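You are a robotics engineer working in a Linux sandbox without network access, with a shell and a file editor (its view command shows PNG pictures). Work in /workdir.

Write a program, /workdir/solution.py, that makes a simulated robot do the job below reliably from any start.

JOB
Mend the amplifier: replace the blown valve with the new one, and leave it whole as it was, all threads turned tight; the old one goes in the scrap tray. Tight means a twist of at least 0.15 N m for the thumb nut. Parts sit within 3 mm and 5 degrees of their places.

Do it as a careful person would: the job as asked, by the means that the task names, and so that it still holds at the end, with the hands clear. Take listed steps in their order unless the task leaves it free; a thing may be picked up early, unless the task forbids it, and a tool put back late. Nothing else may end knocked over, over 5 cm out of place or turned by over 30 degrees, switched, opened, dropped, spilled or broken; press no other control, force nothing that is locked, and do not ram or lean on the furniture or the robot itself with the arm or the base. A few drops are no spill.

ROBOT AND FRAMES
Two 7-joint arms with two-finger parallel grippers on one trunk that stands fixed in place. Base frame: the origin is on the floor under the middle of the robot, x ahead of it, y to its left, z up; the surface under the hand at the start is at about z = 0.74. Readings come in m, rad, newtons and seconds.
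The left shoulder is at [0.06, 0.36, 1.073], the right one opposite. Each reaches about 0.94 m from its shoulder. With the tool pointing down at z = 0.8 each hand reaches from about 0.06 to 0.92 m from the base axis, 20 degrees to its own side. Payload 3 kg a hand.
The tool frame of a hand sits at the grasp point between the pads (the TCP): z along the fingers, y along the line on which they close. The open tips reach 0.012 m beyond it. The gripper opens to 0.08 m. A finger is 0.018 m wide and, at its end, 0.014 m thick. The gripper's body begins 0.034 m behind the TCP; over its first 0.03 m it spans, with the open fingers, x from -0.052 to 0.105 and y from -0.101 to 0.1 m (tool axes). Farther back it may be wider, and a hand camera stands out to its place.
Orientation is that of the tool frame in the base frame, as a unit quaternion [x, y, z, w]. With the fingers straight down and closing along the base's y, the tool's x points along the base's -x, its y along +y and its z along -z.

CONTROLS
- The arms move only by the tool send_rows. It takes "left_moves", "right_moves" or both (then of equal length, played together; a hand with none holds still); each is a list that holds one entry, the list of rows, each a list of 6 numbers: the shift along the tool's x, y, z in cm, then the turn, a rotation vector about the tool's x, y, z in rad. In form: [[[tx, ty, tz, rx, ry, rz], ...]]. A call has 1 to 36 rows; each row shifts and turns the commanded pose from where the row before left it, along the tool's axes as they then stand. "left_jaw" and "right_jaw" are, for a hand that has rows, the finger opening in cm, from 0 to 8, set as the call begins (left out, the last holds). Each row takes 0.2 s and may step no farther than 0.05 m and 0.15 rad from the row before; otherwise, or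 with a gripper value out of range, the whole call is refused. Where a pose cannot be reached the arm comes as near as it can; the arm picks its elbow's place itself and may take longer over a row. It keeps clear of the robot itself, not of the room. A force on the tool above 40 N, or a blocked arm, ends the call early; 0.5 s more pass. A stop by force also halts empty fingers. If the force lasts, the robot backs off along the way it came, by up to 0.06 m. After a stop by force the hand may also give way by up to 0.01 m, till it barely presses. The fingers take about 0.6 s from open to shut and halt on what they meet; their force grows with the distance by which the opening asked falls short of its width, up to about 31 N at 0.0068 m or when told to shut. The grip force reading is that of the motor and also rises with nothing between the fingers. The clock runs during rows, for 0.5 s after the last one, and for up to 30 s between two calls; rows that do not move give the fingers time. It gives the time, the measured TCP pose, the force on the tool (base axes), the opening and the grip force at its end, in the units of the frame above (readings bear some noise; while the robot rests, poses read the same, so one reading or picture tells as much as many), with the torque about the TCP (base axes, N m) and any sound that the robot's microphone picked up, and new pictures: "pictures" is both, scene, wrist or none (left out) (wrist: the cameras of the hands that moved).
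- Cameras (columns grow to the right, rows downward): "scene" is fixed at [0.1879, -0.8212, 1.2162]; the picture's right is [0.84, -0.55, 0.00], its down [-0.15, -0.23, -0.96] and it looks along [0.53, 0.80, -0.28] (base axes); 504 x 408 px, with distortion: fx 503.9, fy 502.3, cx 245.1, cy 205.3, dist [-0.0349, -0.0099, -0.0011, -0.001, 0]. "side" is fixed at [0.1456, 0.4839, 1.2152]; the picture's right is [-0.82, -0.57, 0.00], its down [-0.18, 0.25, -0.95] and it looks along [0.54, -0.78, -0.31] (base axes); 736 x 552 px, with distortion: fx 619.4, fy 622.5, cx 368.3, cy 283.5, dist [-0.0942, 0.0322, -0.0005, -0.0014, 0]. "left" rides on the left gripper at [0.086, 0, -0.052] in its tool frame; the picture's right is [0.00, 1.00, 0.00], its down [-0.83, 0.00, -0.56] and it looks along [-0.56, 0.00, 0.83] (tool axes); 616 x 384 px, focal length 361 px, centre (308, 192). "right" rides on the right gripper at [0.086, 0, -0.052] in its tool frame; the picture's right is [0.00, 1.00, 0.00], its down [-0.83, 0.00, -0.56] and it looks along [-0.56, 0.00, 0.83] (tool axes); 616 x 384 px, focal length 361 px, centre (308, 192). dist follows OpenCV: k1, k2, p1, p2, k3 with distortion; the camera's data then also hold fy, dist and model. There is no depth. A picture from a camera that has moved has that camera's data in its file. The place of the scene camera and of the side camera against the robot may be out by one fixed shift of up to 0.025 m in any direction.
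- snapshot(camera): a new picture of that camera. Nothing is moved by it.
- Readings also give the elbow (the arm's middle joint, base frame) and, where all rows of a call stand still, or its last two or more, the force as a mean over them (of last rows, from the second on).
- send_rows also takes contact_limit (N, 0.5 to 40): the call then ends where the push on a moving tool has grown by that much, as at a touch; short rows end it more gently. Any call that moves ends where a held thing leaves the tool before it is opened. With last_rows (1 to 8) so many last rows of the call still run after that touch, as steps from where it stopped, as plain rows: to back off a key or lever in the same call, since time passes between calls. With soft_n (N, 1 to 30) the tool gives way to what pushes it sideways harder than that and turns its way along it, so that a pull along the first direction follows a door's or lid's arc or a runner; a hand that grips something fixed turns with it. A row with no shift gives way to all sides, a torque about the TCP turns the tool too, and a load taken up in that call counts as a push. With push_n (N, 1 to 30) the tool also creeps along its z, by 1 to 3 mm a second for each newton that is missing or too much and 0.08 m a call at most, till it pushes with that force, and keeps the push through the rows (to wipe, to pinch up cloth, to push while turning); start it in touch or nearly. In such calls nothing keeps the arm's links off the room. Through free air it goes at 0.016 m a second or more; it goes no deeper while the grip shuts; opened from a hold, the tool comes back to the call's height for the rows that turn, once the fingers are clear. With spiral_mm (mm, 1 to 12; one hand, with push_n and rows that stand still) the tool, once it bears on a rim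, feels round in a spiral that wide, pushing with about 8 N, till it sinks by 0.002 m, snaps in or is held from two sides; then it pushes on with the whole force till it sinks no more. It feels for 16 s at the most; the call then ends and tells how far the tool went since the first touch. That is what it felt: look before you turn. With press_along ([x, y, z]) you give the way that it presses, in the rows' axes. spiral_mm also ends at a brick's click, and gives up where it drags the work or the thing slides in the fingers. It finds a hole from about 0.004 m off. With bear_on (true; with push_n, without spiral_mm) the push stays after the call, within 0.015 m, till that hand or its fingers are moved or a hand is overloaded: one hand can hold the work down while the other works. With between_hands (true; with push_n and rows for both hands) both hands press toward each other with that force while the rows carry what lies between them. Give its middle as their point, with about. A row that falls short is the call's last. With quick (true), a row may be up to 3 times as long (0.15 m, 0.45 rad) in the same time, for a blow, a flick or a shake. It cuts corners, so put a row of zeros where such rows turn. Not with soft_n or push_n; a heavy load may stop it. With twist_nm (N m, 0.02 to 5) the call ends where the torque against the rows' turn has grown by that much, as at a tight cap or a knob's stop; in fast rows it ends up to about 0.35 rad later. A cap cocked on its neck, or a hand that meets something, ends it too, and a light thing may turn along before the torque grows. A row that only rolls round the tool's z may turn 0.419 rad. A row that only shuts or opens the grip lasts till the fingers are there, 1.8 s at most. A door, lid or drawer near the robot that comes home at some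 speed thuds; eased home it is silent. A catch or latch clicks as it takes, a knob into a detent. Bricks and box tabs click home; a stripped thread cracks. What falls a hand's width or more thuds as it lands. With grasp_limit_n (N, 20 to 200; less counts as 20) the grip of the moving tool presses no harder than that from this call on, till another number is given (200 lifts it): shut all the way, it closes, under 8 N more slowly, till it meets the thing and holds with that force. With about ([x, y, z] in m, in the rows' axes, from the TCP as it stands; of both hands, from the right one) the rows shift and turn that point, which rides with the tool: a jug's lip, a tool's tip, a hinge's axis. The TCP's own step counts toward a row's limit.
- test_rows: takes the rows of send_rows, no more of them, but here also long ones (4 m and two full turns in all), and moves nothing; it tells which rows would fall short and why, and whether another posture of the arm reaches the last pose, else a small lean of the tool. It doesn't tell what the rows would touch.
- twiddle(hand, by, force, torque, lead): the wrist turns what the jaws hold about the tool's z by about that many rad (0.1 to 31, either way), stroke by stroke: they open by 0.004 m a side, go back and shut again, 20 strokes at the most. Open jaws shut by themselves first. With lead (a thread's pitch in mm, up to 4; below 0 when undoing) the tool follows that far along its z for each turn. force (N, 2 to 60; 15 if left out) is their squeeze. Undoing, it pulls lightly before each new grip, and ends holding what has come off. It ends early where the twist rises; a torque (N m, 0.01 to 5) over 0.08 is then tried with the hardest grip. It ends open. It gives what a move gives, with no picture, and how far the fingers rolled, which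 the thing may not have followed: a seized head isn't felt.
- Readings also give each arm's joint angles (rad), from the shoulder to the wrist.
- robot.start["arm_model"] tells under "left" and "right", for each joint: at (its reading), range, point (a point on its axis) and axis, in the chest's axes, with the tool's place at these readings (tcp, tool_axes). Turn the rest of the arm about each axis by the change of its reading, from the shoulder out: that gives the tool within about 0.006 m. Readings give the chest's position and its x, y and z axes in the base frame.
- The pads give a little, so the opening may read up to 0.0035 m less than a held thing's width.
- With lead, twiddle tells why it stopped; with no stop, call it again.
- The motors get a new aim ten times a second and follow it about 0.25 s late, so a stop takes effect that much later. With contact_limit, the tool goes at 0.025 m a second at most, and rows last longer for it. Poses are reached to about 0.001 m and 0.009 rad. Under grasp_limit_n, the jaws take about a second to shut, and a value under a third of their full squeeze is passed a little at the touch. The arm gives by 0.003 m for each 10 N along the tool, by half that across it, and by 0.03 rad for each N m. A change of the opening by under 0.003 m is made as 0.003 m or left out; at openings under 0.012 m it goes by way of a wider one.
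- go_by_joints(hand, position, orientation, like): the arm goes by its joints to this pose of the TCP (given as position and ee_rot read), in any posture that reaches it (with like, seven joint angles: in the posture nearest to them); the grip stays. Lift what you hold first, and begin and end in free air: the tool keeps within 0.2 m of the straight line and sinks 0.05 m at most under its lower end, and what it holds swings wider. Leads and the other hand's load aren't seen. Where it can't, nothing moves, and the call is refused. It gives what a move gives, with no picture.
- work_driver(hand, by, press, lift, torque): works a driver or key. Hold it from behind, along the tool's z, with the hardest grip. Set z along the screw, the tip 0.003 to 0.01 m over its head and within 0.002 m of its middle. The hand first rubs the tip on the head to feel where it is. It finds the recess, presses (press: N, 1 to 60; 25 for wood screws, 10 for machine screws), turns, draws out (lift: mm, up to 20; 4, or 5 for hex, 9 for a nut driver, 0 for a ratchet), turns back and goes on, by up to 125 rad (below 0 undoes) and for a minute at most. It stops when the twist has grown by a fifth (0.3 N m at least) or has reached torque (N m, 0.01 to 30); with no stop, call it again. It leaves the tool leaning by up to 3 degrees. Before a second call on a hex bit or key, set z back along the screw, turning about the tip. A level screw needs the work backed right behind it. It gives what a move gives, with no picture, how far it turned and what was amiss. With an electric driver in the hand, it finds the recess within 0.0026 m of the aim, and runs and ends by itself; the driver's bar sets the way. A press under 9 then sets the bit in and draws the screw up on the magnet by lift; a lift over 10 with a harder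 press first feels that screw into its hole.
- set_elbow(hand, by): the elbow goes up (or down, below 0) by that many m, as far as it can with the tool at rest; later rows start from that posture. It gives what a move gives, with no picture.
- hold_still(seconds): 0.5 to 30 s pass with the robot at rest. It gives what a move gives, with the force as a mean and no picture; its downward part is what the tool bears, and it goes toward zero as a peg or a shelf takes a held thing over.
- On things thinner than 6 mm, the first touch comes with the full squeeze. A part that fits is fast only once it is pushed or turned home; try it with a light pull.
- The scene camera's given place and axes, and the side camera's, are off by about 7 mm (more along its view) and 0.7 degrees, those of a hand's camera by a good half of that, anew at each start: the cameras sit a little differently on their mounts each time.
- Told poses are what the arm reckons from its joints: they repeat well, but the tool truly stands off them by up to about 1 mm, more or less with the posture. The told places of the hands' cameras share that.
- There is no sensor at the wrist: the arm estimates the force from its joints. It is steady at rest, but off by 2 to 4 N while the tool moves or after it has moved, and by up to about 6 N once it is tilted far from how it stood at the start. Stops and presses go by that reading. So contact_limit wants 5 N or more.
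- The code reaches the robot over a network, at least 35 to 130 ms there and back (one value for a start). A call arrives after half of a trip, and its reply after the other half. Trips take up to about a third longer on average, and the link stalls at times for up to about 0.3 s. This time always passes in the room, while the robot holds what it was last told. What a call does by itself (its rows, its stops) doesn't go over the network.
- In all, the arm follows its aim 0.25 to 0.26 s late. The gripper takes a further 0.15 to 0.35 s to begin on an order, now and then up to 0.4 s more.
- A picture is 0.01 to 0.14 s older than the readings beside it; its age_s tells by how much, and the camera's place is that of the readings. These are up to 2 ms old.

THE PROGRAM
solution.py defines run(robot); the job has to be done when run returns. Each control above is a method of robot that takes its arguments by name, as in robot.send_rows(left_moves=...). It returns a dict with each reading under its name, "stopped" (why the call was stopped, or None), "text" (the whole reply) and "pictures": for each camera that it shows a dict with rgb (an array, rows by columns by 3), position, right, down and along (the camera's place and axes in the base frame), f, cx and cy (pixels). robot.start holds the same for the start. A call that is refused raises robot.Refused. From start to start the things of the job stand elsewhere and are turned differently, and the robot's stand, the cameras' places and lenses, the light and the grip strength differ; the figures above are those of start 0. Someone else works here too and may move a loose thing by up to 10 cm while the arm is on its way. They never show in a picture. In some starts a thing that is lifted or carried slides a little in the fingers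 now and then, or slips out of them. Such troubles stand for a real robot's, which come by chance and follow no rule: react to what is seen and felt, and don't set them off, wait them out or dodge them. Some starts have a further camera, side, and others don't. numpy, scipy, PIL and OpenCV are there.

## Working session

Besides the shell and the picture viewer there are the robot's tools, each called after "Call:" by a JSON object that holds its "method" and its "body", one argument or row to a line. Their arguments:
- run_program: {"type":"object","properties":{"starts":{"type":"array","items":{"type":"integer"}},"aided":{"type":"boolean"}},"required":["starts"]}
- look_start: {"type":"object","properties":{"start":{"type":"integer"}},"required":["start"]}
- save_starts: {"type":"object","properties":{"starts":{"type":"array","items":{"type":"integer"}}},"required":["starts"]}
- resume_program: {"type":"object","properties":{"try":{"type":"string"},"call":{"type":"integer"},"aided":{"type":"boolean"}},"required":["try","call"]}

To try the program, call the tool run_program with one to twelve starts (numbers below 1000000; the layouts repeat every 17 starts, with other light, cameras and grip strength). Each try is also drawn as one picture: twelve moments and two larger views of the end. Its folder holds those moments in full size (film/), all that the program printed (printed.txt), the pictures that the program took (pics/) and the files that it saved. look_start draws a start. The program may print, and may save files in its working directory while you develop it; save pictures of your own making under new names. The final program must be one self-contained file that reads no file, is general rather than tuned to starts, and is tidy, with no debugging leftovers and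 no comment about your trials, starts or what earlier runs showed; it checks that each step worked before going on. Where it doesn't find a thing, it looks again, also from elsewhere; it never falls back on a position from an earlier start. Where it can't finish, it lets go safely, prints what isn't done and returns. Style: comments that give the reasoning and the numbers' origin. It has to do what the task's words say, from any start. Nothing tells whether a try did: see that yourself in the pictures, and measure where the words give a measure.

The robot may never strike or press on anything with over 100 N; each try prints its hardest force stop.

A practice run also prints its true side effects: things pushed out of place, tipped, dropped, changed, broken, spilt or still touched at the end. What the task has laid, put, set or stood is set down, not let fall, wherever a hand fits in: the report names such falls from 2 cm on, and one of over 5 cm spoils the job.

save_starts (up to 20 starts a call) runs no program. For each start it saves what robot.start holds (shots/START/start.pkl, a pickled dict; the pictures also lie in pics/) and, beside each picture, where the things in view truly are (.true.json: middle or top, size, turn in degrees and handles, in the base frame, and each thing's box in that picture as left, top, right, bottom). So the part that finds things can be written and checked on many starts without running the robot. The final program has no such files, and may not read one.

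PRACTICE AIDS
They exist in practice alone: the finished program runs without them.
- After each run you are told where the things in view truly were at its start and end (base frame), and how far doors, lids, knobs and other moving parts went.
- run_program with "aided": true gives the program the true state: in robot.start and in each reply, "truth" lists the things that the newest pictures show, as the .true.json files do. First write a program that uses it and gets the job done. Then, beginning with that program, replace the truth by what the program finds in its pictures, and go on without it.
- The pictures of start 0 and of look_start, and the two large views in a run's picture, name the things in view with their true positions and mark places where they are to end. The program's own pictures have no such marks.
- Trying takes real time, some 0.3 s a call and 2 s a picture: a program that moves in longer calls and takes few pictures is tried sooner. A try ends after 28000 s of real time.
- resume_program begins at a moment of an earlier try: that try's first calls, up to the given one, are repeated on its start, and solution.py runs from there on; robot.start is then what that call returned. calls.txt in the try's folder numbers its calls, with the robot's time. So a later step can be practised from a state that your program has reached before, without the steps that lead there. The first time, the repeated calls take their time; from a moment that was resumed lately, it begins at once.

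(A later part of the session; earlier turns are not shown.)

Call:
{"method": "run_program", "body": {
  "starts": [260,261,262,263,264,265,266,267,268,269]
}}

```text
start 260: the program ran to its end; ended at 1479 s after 949 calls; force stops 1, the hardest at 40 N; side effects: none; picture: runs/075_start260/film.png
truly, at the start (base frame, m): valve retainer middle [0.656, 0.005, 0.884], turned -90.0 degrees; valve cage middle [0.656, 0.005, 0.864], turned -90.0 degrees; valve middle [0.656, 0.05, 0.837], turned -90.0 degrees; valve middle [0.631, -0.196, 0.794], turned -113.0 degrees; thumb nut middle [0.656, 0.005, 0.895], turned -90.0 degrees; thumb nut middle [0.656, 0.106, 0.922], turned -90.0 degrees; thumb nut middle [0.656, -0.096, 0.922], turned -90.0 degrees; blown valve middle [0.656, -0.04, 0.837], turned -90.0 degrees; scrap top [0.497, 0.061, 0.744], turned -94.0 degrees; scrap tray middle [0.497, 0.061, 0.757], turned -94.0 degrees; diffuser block middle [0.541, -0.283, 0.781], turned -96.0 degrees; diffuser block middle [0.617, -0.283, 0.781], turned -91.0 degrees; red plug middle [0.554, 0.406, 0.746], turned 90.0 degrees; diffuser block middle [0.693, -0.28, 0.793], turned -95.0 degrees; valve amplifier middle [0.693, 0.005, 0.832], turned -90.0 degrees; diffuser block middle [0.538, -0.36, 0.769], turned -87.0 degrees
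truly, at the end (base frame, m): valve retainer middle [0.656, 0.005, 0.884], turned -90.0 degrees; valve cage middle [0.657, 0.004, 0.864], turned -90.0 degrees; valve middle [0.656, 0.05, 0.837], turned -90.0 degrees; valve middle [0.656, -0.04, 0.837], turned -90.0 degrees; thumb nut middle [0.656, 0.005, 0.895], turned -56.0 degrees; thumb nut middle [0.656, 0.106, 0.922], turned 27.0 degrees; thumb nut middle [0.656, -0.096, 0.922], turned 32.0 degrees; blown valve middle [0.489, 0.056, 0.76], turned -66.0 degrees; scrap top [0.497, 0.061, 0.744], turned -94.0 degrees; diffuser block middle [0.465, -0.51, 0.757], turned -85.0 degrees
Trying again: the retainer slipped out of the fingers.
The new valve is in, and the amplifier is closed and tight.

start 261: the program ran to its end; ended at 1587 s after 1072 calls; force stops 0; side effects: none; picture: runs/075_start261/film.png
truly, at the start (base frame, m): valve retainer middle [0.656, 0.005, 0.884], turned -90.0 degrees; valve cage middle [0.656, 0.005, 0.864], turned -90.0 degrees; valve middle [0.656, 0.05, 0.837], turned -90.0 degrees; valve middle [0.514, -0.093, 0.794], turned -69.0 degrees; thumb nut middle [0.656, 0.005, 0.895], turned -90.0 degrees; thumb nut middle [0.656, 0.106, 0.922], turned -90.0 degrees; thumb nut middle [0.656, -0.096, 0.922], turned -90.0 degrees; blown valve middle [0.656, -0.04, 0.837], turned -90.0 degrees; scrap top [0.498, 0.108, 0.744], turned -94.0 degrees; diffuser block middle [0.693, -0.28, 0.793], turned -95.0 degrees; diffuser block middle [0.769, -0.28, 0.793], turned -92.0 degrees; diffuser block middle [0.617, -0.283, 0.781], turned -91.0 degrees; diffuser block middle [0.541, -0.283, 0.781], turned -96.0 degrees; valve amplifier middle [0.693, 0.005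, 0.832], turned -90.0 degrees; scrap tray middle [0.498, 0.108, 0.757], turned -94.0 degrees; diffuser block middle [0.538, -0.36, 0.769], turned -87.0 degrees
truly, at the end (base frame, m): valve retainer middle [0.655, 0.006, 0.884], turned -90.0 degrees; valve cage middle [0.656, 0.004, 0.864], turned -90.0 degrees; valve middle [0.656, 0.05, 0.837], turned -90.0 degrees; valve middle [0.656, -0.04, 0.837], turned -90.0 degrees; thumb nut middle [0.656, 0.005, 0.895], turned -58.0 degrees; thumb nut middle [0.656, 0.106, 0.922], turned 34.0 degrees; thumb nut middle [0.656, -0.096, 0.922], turned -165.0 degrees; blown valve middle [0.493, 0.104, 0.76], turned 118.0 degrees; scrap top [0.498, 0.108, 0.744], turned -94.0 degrees; diffuser block middle [0.465, -0.51, 0.757], turned -85.0 degrees
Trying again: the right cage nut slipped out of the fingers.
Trying again: the right cage nut lay upside down.
The new valve is in, and the amplifier is closed and tight.

start 262: the program ran to its end; ended at 1354 s after 908 calls; force stops 0; side effects: none; picture: runs/075_start262/film.png
truly, at the start (base frame, m): valve retainer middle [0.656, -0.145, 0.884], turned -90.0 degrees; valve cage middle [0.656, -0.145, 0.864], turned -90.0 degrees; valve middle [0.656, -0.1, 0.837], turned -90.0 degrees; valve middle [0.511, -0.284, 0.794], turned -80.0 degrees; thumb nut middle [0.656, -0.145, 0.895], turned -90.0 degrees; thumb nut middle [0.656, -0.044, 0.922], turned -90.0 degrees; thumb nut middle [0.656, -0.246, 0.922], turned -90.0 degrees; blown valve middle [0.656, -0.19, 0.837], turned -90.0 degrees; scrap top [0.516, 0.008, 0.744], turned -97.0 degrees; diffuser block middle [0.541, -0.433, 0.781], turned -96.0 degrees; diffuser block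 middle [0.465, -0.435, 0.757], turned -90.0 degrees; valve holder middle [0.511, -0.284, 0.751], turned -80.0 degrees; diffuser block middle [0.617, -0.433, 0.781], turned -91.0 degrees; diffuser block middle [0.465, -0.51, 0.757], turned -84.0 degrees; diffuser block middle [0.538, -0.51, 0.769], turned -87.0 degrees; diffuser block middle [0.693, -0.43, 0.793], turned -95.0 degrees
truly, at the end (base frame, m): valve retainer middle [0.655, -0.144, 0.884], turned -90.0 degrees; valve cage middle [0.656, -0.145, 0.864], turned -90.0 degrees; valve middle [0.656, -0.1, 0.837], turned -90.0 degrees; valve middle [0.656, -0.19, 0.837], turned -90.0 degrees; thumb nut middle [0.656, -0.145, 0.895], turned -58.0 degrees; thumb nut middle [0.656, -0.044, 0.922], turned -43.0 degrees; thumb nut middle [0.656, -0.246, 0.922], turned -35.0 degrees; blown valve middle [0.505, 0.011, 0.76], turned 116.0 degrees; scrap top [0.516, 0.011, 0.744], turned -96.0 degrees; diffuser block middle [0.465, -0.66, 0.757], turned -85.0 degrees; diffuser block middle [0.465, -0.51, 0.757], turned -84.0 degrees
The new valve is in, and the amplifier is closed and tight.

start 263: the program ran to its end; ended at 1314 s after 846 calls; force stops 0; side effects: none; picture: runs/075_start263/film.png
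truly, at the start (base frame, m): valve retainer middle [0.706, -0.195, 0.884], turned -90.0 degrees; valve cage middle [0.706, -0.195, 0.864], turned -90.0 degrees; valve middle [0.706, -0.15, 0.837], turned -90.0 degrees; valve middle [0.521, -0.322, 0.794], turned -67.0 degrees; thumb nut middle [0.706, -0.195, 0.895], turned -90.0 degrees; thumb nut middle [0.706, -0.094, 0.922], turned -90.0 degrees; thumb nut middle [0.706, -0.296, 0.922], turned -90.0 degrees; blown valve middle [0.706, -0.24, 0.837], turned -90.0 degrees; scrap top [0.549, -0.118, 0.744], turned -73.0 degrees; scrap tray middle [0.549, -0.118, 0.757], turned -73.0 degrees; red plug middle [0.604, 0.206, 0.746], turned 90.0 degrees; valve holder middle [0.521, -0.322, 0.751], turned -67.0 degrees; diffuser block middle [0.515, -0.485, 0.757], turned -90.0 degrees; diffuser block middle [0.591, -0.483, 0.781], turned -96.0 degrees; red plug middle [0.604, 0.244, 0.746], turned 90.0 degrees; valve amplifier middle [0.743, -0.195, 0.832], turned -90.0 degrees
truly, at the end (base frame, m): valve retainer middle [0.706, -0.195, 0.884], turned -90.0 degrees; valve cage middle [0.704, -0.196, 0.864], turned -90.0 degrees; valve middle [0.705, -0.15, 0.837], turned -90.0 degrees; valve middle [0.705, -0.24, 0.837], turned -90.0 degrees; thumb nut middle [0.705, -0.195, 0.895], turned -8.0 degrees; thumb nut middle [0.705, -0.094, 0.922], turned 14.0 degrees; thumb nut middle [0.705, -0.296, 0.922], turned 17.0 degrees; blown valve middle [0.546, -0.123, 0.76], turned 138.0 degrees; scrap top [0.549, -0.118, 0.744], turned -73.0 degrees
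The new valve is in, and the amplifier is closed and tight.

start 264: the program ran to its end; ended at 1294 s after 866 calls; force stops 0; side effects: none; picture: runs/075_start264/film.png
truly, at the start (base frame, m): valve retainer middle [0.756, -0.195, 0.884], turned -90.0 degrees; valve cage middle [0.756, -0.195, 0.864], turned -90.0 degrees; valve middle [0.756, -0.15, 0.837], turned -90.0 degrees; valve middle [0.634, -0.397, 0.794], turned -98.0 degrees; thumb nut middle [0.756, -0.195, 0.895], turned -90.0 degrees; thumb nut middle [0.756, -0.094, 0.922], turned -90.0 degrees; thumb nut middle [0.756, -0.296, 0.922], turned -90.0 degrees; blown valve middle [0.756, -0.24, 0.837], turned -90.0 degrees; scrap top [0.616, -0.069, 0.744], turned -91.0 degrees; diffuser block middle [0.565, -0.485, 0.757], turned -90.0 degrees; diffuser block middle [0.641, -0.483, 0.781], turned -96.0 degrees
truly, at the end (base frame, m): valve retainer middle [0.757, -0.195, 0.884], turned -90.0 degrees; valve cage middle [0.757, -0.194, 0.864], turned -90.0 degrees; valve middle [0.756, -0.15, 0.837], turned -90.0 degrees; valve middle [0.756, -0.24, 0.837], turned -90.0 degrees; thumb nut middle [0.756, -0.195, 0.895], turned -32.0 degrees; thumb nut middle [0.756, -0.094, 0.922], turned 15.0 degrees; thumb nut middle [0.756, -0.296, 0.922], turned -10.0 degrees; blown valve middle [0.616, -0.074, 0.76], turned 137.0 degrees; scrap top [0.616, -0.069, 0.744], turned -91.0 degrees
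The new valve is in, and the amplifier is closed and tight.

start 265: the program ran to its end; ended at 1479 s after 977 calls; force stops 0; side effects: none; picture: runs/075_start265/film.png
truly, at the start (base frame, m): valve retainer middle [0.656, 0.005, 0.884], turned -90.0 degrees; valve cage middle [0.656, 0.005, 0.864], turned -90.0 degrees; valve middle [0.656, 0.05, 0.837], turned -90.0 degrees; valve middle [0.534, -0.173, 0.794], turned -89.0 degrees; thumb nut middle [0.656, 0.005, 0.895], turned -90.0 degrees; thumb nut middle [0.656, 0.106, 0.922], turned -90.0 degrees; thumb nut middle [0.656, -0.096, 0.922], turned -90.0 degrees; blown valve middle [0.656, -0.04, 0.837], turned -90.0 degrees; scrap top [0.502, -0.033, 0.744], turned -168.0 degrees; diffuser block middle [0.693, -0.28, 0.793], turned -95.0 degrees; diffuser block middle [0.617, -0.283, 0.781], turned -91.0 degrees; diffuser block middle [0.769, -0.28, 0.793], turned -92.0 degrees; diffuser block middle [0.541, -0.283, 0.781], turned -96.0 degrees; valve amplifier middle [0.693, 0.005, 0.832], turned -90.0 degrees; diffuser block middle [0.538, -0.36, 0.769], turned -87.0 degrees; red plug middle [0.554, 0.406, 0.746], turned 90.0 degrees
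truly, at the end (base frame, m): valve retainer middle [0.657, 0.005, 0.884], turned -90.0 degrees; valve cage middle [0.655, 0.005, 0.864], turned -90.0 degrees; valve middle [0.656, 0.05, 0.837], turned -90.0 degrees; valve middle [0.656, -0.04, 0.837], turned -90.0 degrees; thumb nut middle [0.656, 0.005, 0.895], turned -23.0 degrees; thumb nut middle [0.656, 0.106, 0.922], turned -105.0 degrees; thumb nut middle [0.656, -0.096, 0.922], turned 8.0 degrees; blown valve middle [0.512, -0.038, 0.76], turned -141.0 degrees; scrap top [0.502, -0.033, 0.744], turned -168.0 degrees; diffuser block middle [0.465, -0.51, 0.757], turned -85.0 degrees
Trying again: the left cage nut slipped out of the fingers.
The new valve is in, and the amplifier is closed and tight.

start 266: the program ran to its end; ended at 1376 s after 916 calls; force stops 0; side effects: none; picture: runs/075_start266/film.png
truly, at the start (base frame, m): valve retainer middle [0.656, -0.195, 0.884], turned -90.0 degrees; valve cage middle [0.656, -0.195, 0.864], turned -90.0 degrees; valve middle [0.656, -0.15, 0.837], turned -90.0 degrees; valve middle [0.494, -0.334, 0.794], turned -93.0 degrees; thumb nut middle [0.656, -0.094, 0.922], turned -90.0 degrees; thumb nut middle [0.656, -0.296, 0.922], turned -90.0 degrees; blown valve middle [0.656, -0.24, 0.837], turned -90.0 degrees; scrap top [0.498, -0.041, 0.744], turned -82.0 degrees; red plug middle [0.554, 0.206, 0.746], turned 90.0 degrees; red patch lead middle [0.653, 0.225, 0.743]; red plug middle [0.554, 0.244, 0.746], turned 90.0 degrees; valve holder middle [0.494, -0.334, 0.751], turned -93.0 degrees
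truly, at the end (base frame, m): valve retainer middle [0.656, -0.196, 0.884], turned -90.0 degrees; valve cage middle [0.656, -0.194, 0.864], turned -90.0 degrees; valve middle [0.655, -0.15, 0.837], turned -90.0 degrees; valve middle [0.656, -0.24, 0.837], turned -90.0 degrees; thumb nut middle [0.656, -0.195, 0.895], turned -81.0 degrees; thumb nut middle [0.655, -0.094, 0.922], turned 6.0 degrees; thumb nut middle [0.656, -0.296, 0.922], turned 78.0 degrees; blown valve middle [0.491, -0.041, 0.76], turned 100.0 degrees; scrap top [0.498, -0.041, 0.744], turned -82.0 degrees; diffuser block middle [0.465, -0.56, 0.757], turned -84.0 degrees; diffuser block middle [0.465, -0.71, 0.757], turned -85.0 degrees; diffuser block middle [0.465, -0.485, 0.757], turned -90.0 degrees
The new valve is in, and the amplifier is closed and tight.

start 267: the program ran to its end; ended at 1446 s after 907 calls; force stops 0; side effects: none; picture: runs/075_start267/film.png
truly, at the start (base frame, m): valve retainer middle [0.656, 0.005, 0.884], turned -90.0 degrees; valve cage middle [0.656, 0.005, 0.864], turned -90.0 degrees; valve middle [0.656, 0.05, 0.837], turned -90.0 degrees; valve middle [0.478, -0.138, 0.794], turned -81.0 degrees; thumb nut middle [0.656, 0.005, 0.895], turned -90.0 degrees; thumb nut middle [0.656, 0.106, 0.922], turned -90.0 degrees; thumb nut middle [0.656, -0.096, 0.922], turned -90.0 degrees; blown valve middle [0.656, -0.04, 0.837], turned -90.0 degrees; scrap top [0.517, 0.069, 0.744], turned -112.0 degrees; scrap tray middle [0.517, 0.069, 0.757], turned -112.0 degrees; diffuser block middle [0.541, -0.283, 0.781], turned -96.0 degrees; diffuser block middle [0.617, -0.283, 0.781], turned -91.0 degrees; diffuser block middle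 [0.693, -0.28, 0.793], turned -95.0 degrees
truly, at the end (base frame, m): valve retainer middle [0.656, 0.005, 0.884], turned -90.0 degrees; valve cage middle [0.656, 0.004, 0.864], turned -90.0 degrees; valve middle [0.656, 0.05, 0.837], turned -90.0 degrees; valve middle [0.656, -0.04, 0.837], turned -90.0 degrees; thumb nut middle [0.656, 0.005, 0.895], turned -28.0 degrees; thumb nut middle [0.656, 0.106, 0.922], turned 30.0 degrees; thumb nut middle [0.656, -0.096, 0.922], turned -13.0 degrees; blown valve middle [0.509, 0.07, 0.76], turned 100.0 degrees; scrap top [0.517, 0.069, 0.744], turned -112.0 degrees; diffuser block middle [0.465, -0.51, 0.757], turned -85.0 degrees
The new valve is in, and the amplifier is closed and tight.

start 268: the program ran to its end; ended at 1506 s after 1010 calls; force stops 0; side effects: none; picture: runs/075_start268/film.png
truly, at the start (base frame, m): valve retainer middle [0.706, 0.055, 0.884], turned -90.0 degrees; valve cage middle [0.706, 0.055, 0.864], turned -90.0 degrees; valve middle [0.706, 0.1, 0.837], turned -90.0 degrees; valve middle [0.659, -0.149, 0.794], turned -98.0 degrees; thumb nut middle [0.706, 0.055, 0.895], turned -90.0 degrees; thumb nut middle [0.706, 0.156, 0.922], turned -90.0 degrees; thumb nut middle [0.706, -0.046, 0.922], turned -90.0 degrees; blown valve middle [0.706, 0.01, 0.837], turned -90.0 degrees; scrap top [0.557, 0.006, 0.744], turned 140.0 degrees; diffuser block middle [0.591, -0.233, 0.781], turned -96.0 degrees; diffuser block middle [0.515, -0.235, 0.757], turned -90.0 degrees; diffuser block middle [0.588, -0.31, 0.769], turned -87.0 degrees; diffuser block middle [0.667, -0.233, 0.781], turned -91.0 degrees; diffuser block middle [0.515, -0.31, 0.757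], turned -84.0 degrees; diffuser block middle [0.743, -0.23, 0.793], turned -95.0 degrees; valve holder middle [0.659, -0.149, 0.751], turned -98.0 degrees
truly, at the end (base frame, m): valve retainer middle [0.706, 0.055, 0.884], turned -90.0 degrees; valve cage middle [0.705, 0.055, 0.864], turned -90.0 degrees; valve middle [0.706, 0.1, 0.837], turned -90.0 degrees; valve middle [0.706, 0.01, 0.837], turned -90.0 degrees; thumb nut middle [0.706, 0.055, 0.895], turned 17.0 degrees; thumb nut middle [0.706, 0.156, 0.922], turned 78.0 degrees; thumb nut middle [0.706, -0.046, 0.922], turned -74.0 degrees; blown valve middle [0.549, 0.004, 0.76], turned 109.0 degrees; scrap top [0.557, 0.006, 0.744], turned 140.0 degrees
Trying again: the right cage nut slipped out of the fingers.
Trying again: the left cage nut slipped out of the fingers.
The new valve is in, and the amplifier is closed and tight.

start 269: the program ran to its end; ended at 2079 s after 1372 calls; force stops 0; side effects: none; picture: runs/075_start269/film.png
truly, at the start (base frame, m): valve retainer middle [0.656, -0.095, 0.884], turned -90.0 degrees; valve cage middle [0.656, -0.095, 0.864], turned -90.0 degrees; valve middle [0.656, -0.05, 0.837], turned -90.0 degrees; valve middle [0.651, -0.294, 0.794], turned -52.0 degrees; thumb nut middle [0.656, -0.095, 0.895], turned -90.0 degrees; thumb nut middle [0.656, 0.006, 0.922], turned -90.0 degrees; thumb nut middle [0.656, -0.196, 0.922], turned -90.0 degrees; blown valve middle [0.656, -0.14, 0.837], turned -90.0 degrees; scrap top [0.507, 0.02, 0.744], turned -76.0 degrees; diffuser block middle [0.541, -0.383, 0.781], turned -96.0 degrees; diffuser block middle [0.617, -0.383, 0.781], turned -91.0 degrees; diffuser block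 middle [0.693, -0.38, 0.793], turned -95.0 degrees; diffuser block middle [0.538, -0.46, 0.769], turned -87.0 degrees; diffuser block middle [0.465, -0.385, 0.757], turned -90.0 degrees; diffuser block middle [0.465, -0.46, 0.757], turned -84.0 degrees; diffuser block middle [0.538, -0.535, 0.757], turned -95.0 degrees
truly, at the end (base frame, m): valve retainer middle [0.656, -0.095, 0.884], turned -90.0 degrees; valve cage middle [0.656, -0.095, 0.864], turned -90.0 degrees; valve middle [0.656, -0.05, 0.837], turned -90.0 degrees; valve middle [0.656, -0.14, 0.837], turned -90.0 degrees; thumb nut middle [0.656, -0.095, 0.895], turned 111.0 degrees; thumb nut middle [0.656, 0.006, 0.922], turned -54.0 degrees; thumb nut middle [0.655, -0.196, 0.922], turned -10.0 degrees; blown valve middle [0.499, 0.016, 0.76], turned 122.0 degrees; scrap top [0.507, 0.02, 0.744], turned -76.0 degrees; diffuser block middle [0.465, -0.61, 0.757], turned -85.0 degrees; diffuser block middle [0.538, -0.61, 0.769], turned -94.0 degrees
Trying again: the retainer's nut slipped out of the fingers.
Trying again: the retainer's nut slipped out of the fingers.
Trying again: the retainer's nut lay upside down.
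Trying again: the right cage nut slipped out of the fingers.
Trying again: the left cage nut slipped out of the fingers.
The new valve is in, and the amplifier is closed and tight.
```

```bash
cd /workdir && cmp solution.py runs/075_start260/solution.py && echo same; grep -n "^import\|^from\|open(\|pickle\|truth" solution.py
```

```text
same
7:import contextlib
8:import functools
9:import itertools
10:import math
12:import cv2
13:import numpy as np
14:from scipy.optimize import least_squares
15:from scipy.spatial import KDTree
16:from scipy.spatial.transform import Rotation
```

View /workdir/runs/075_start269/film.png

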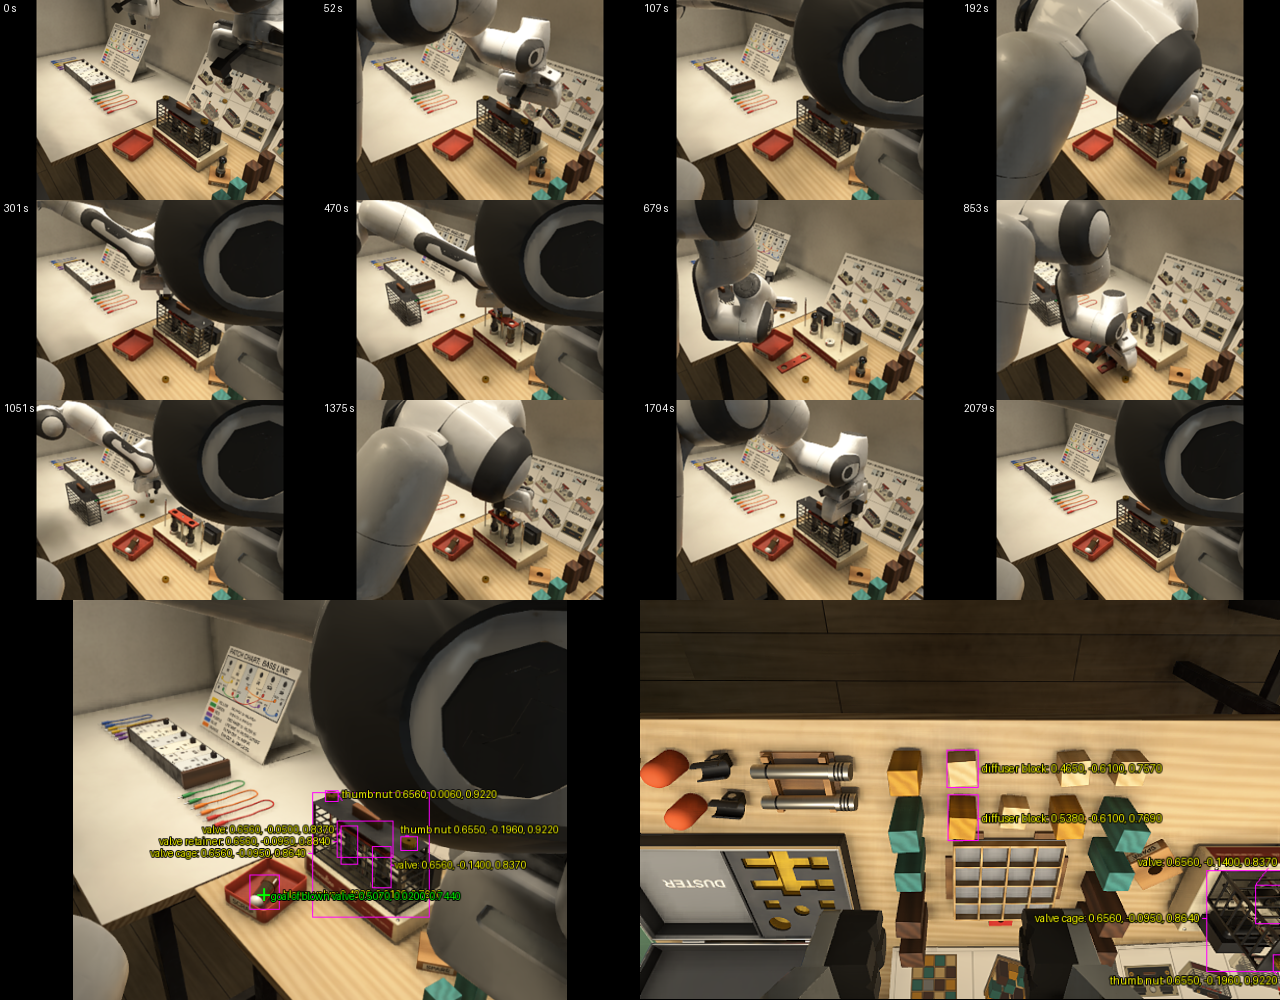

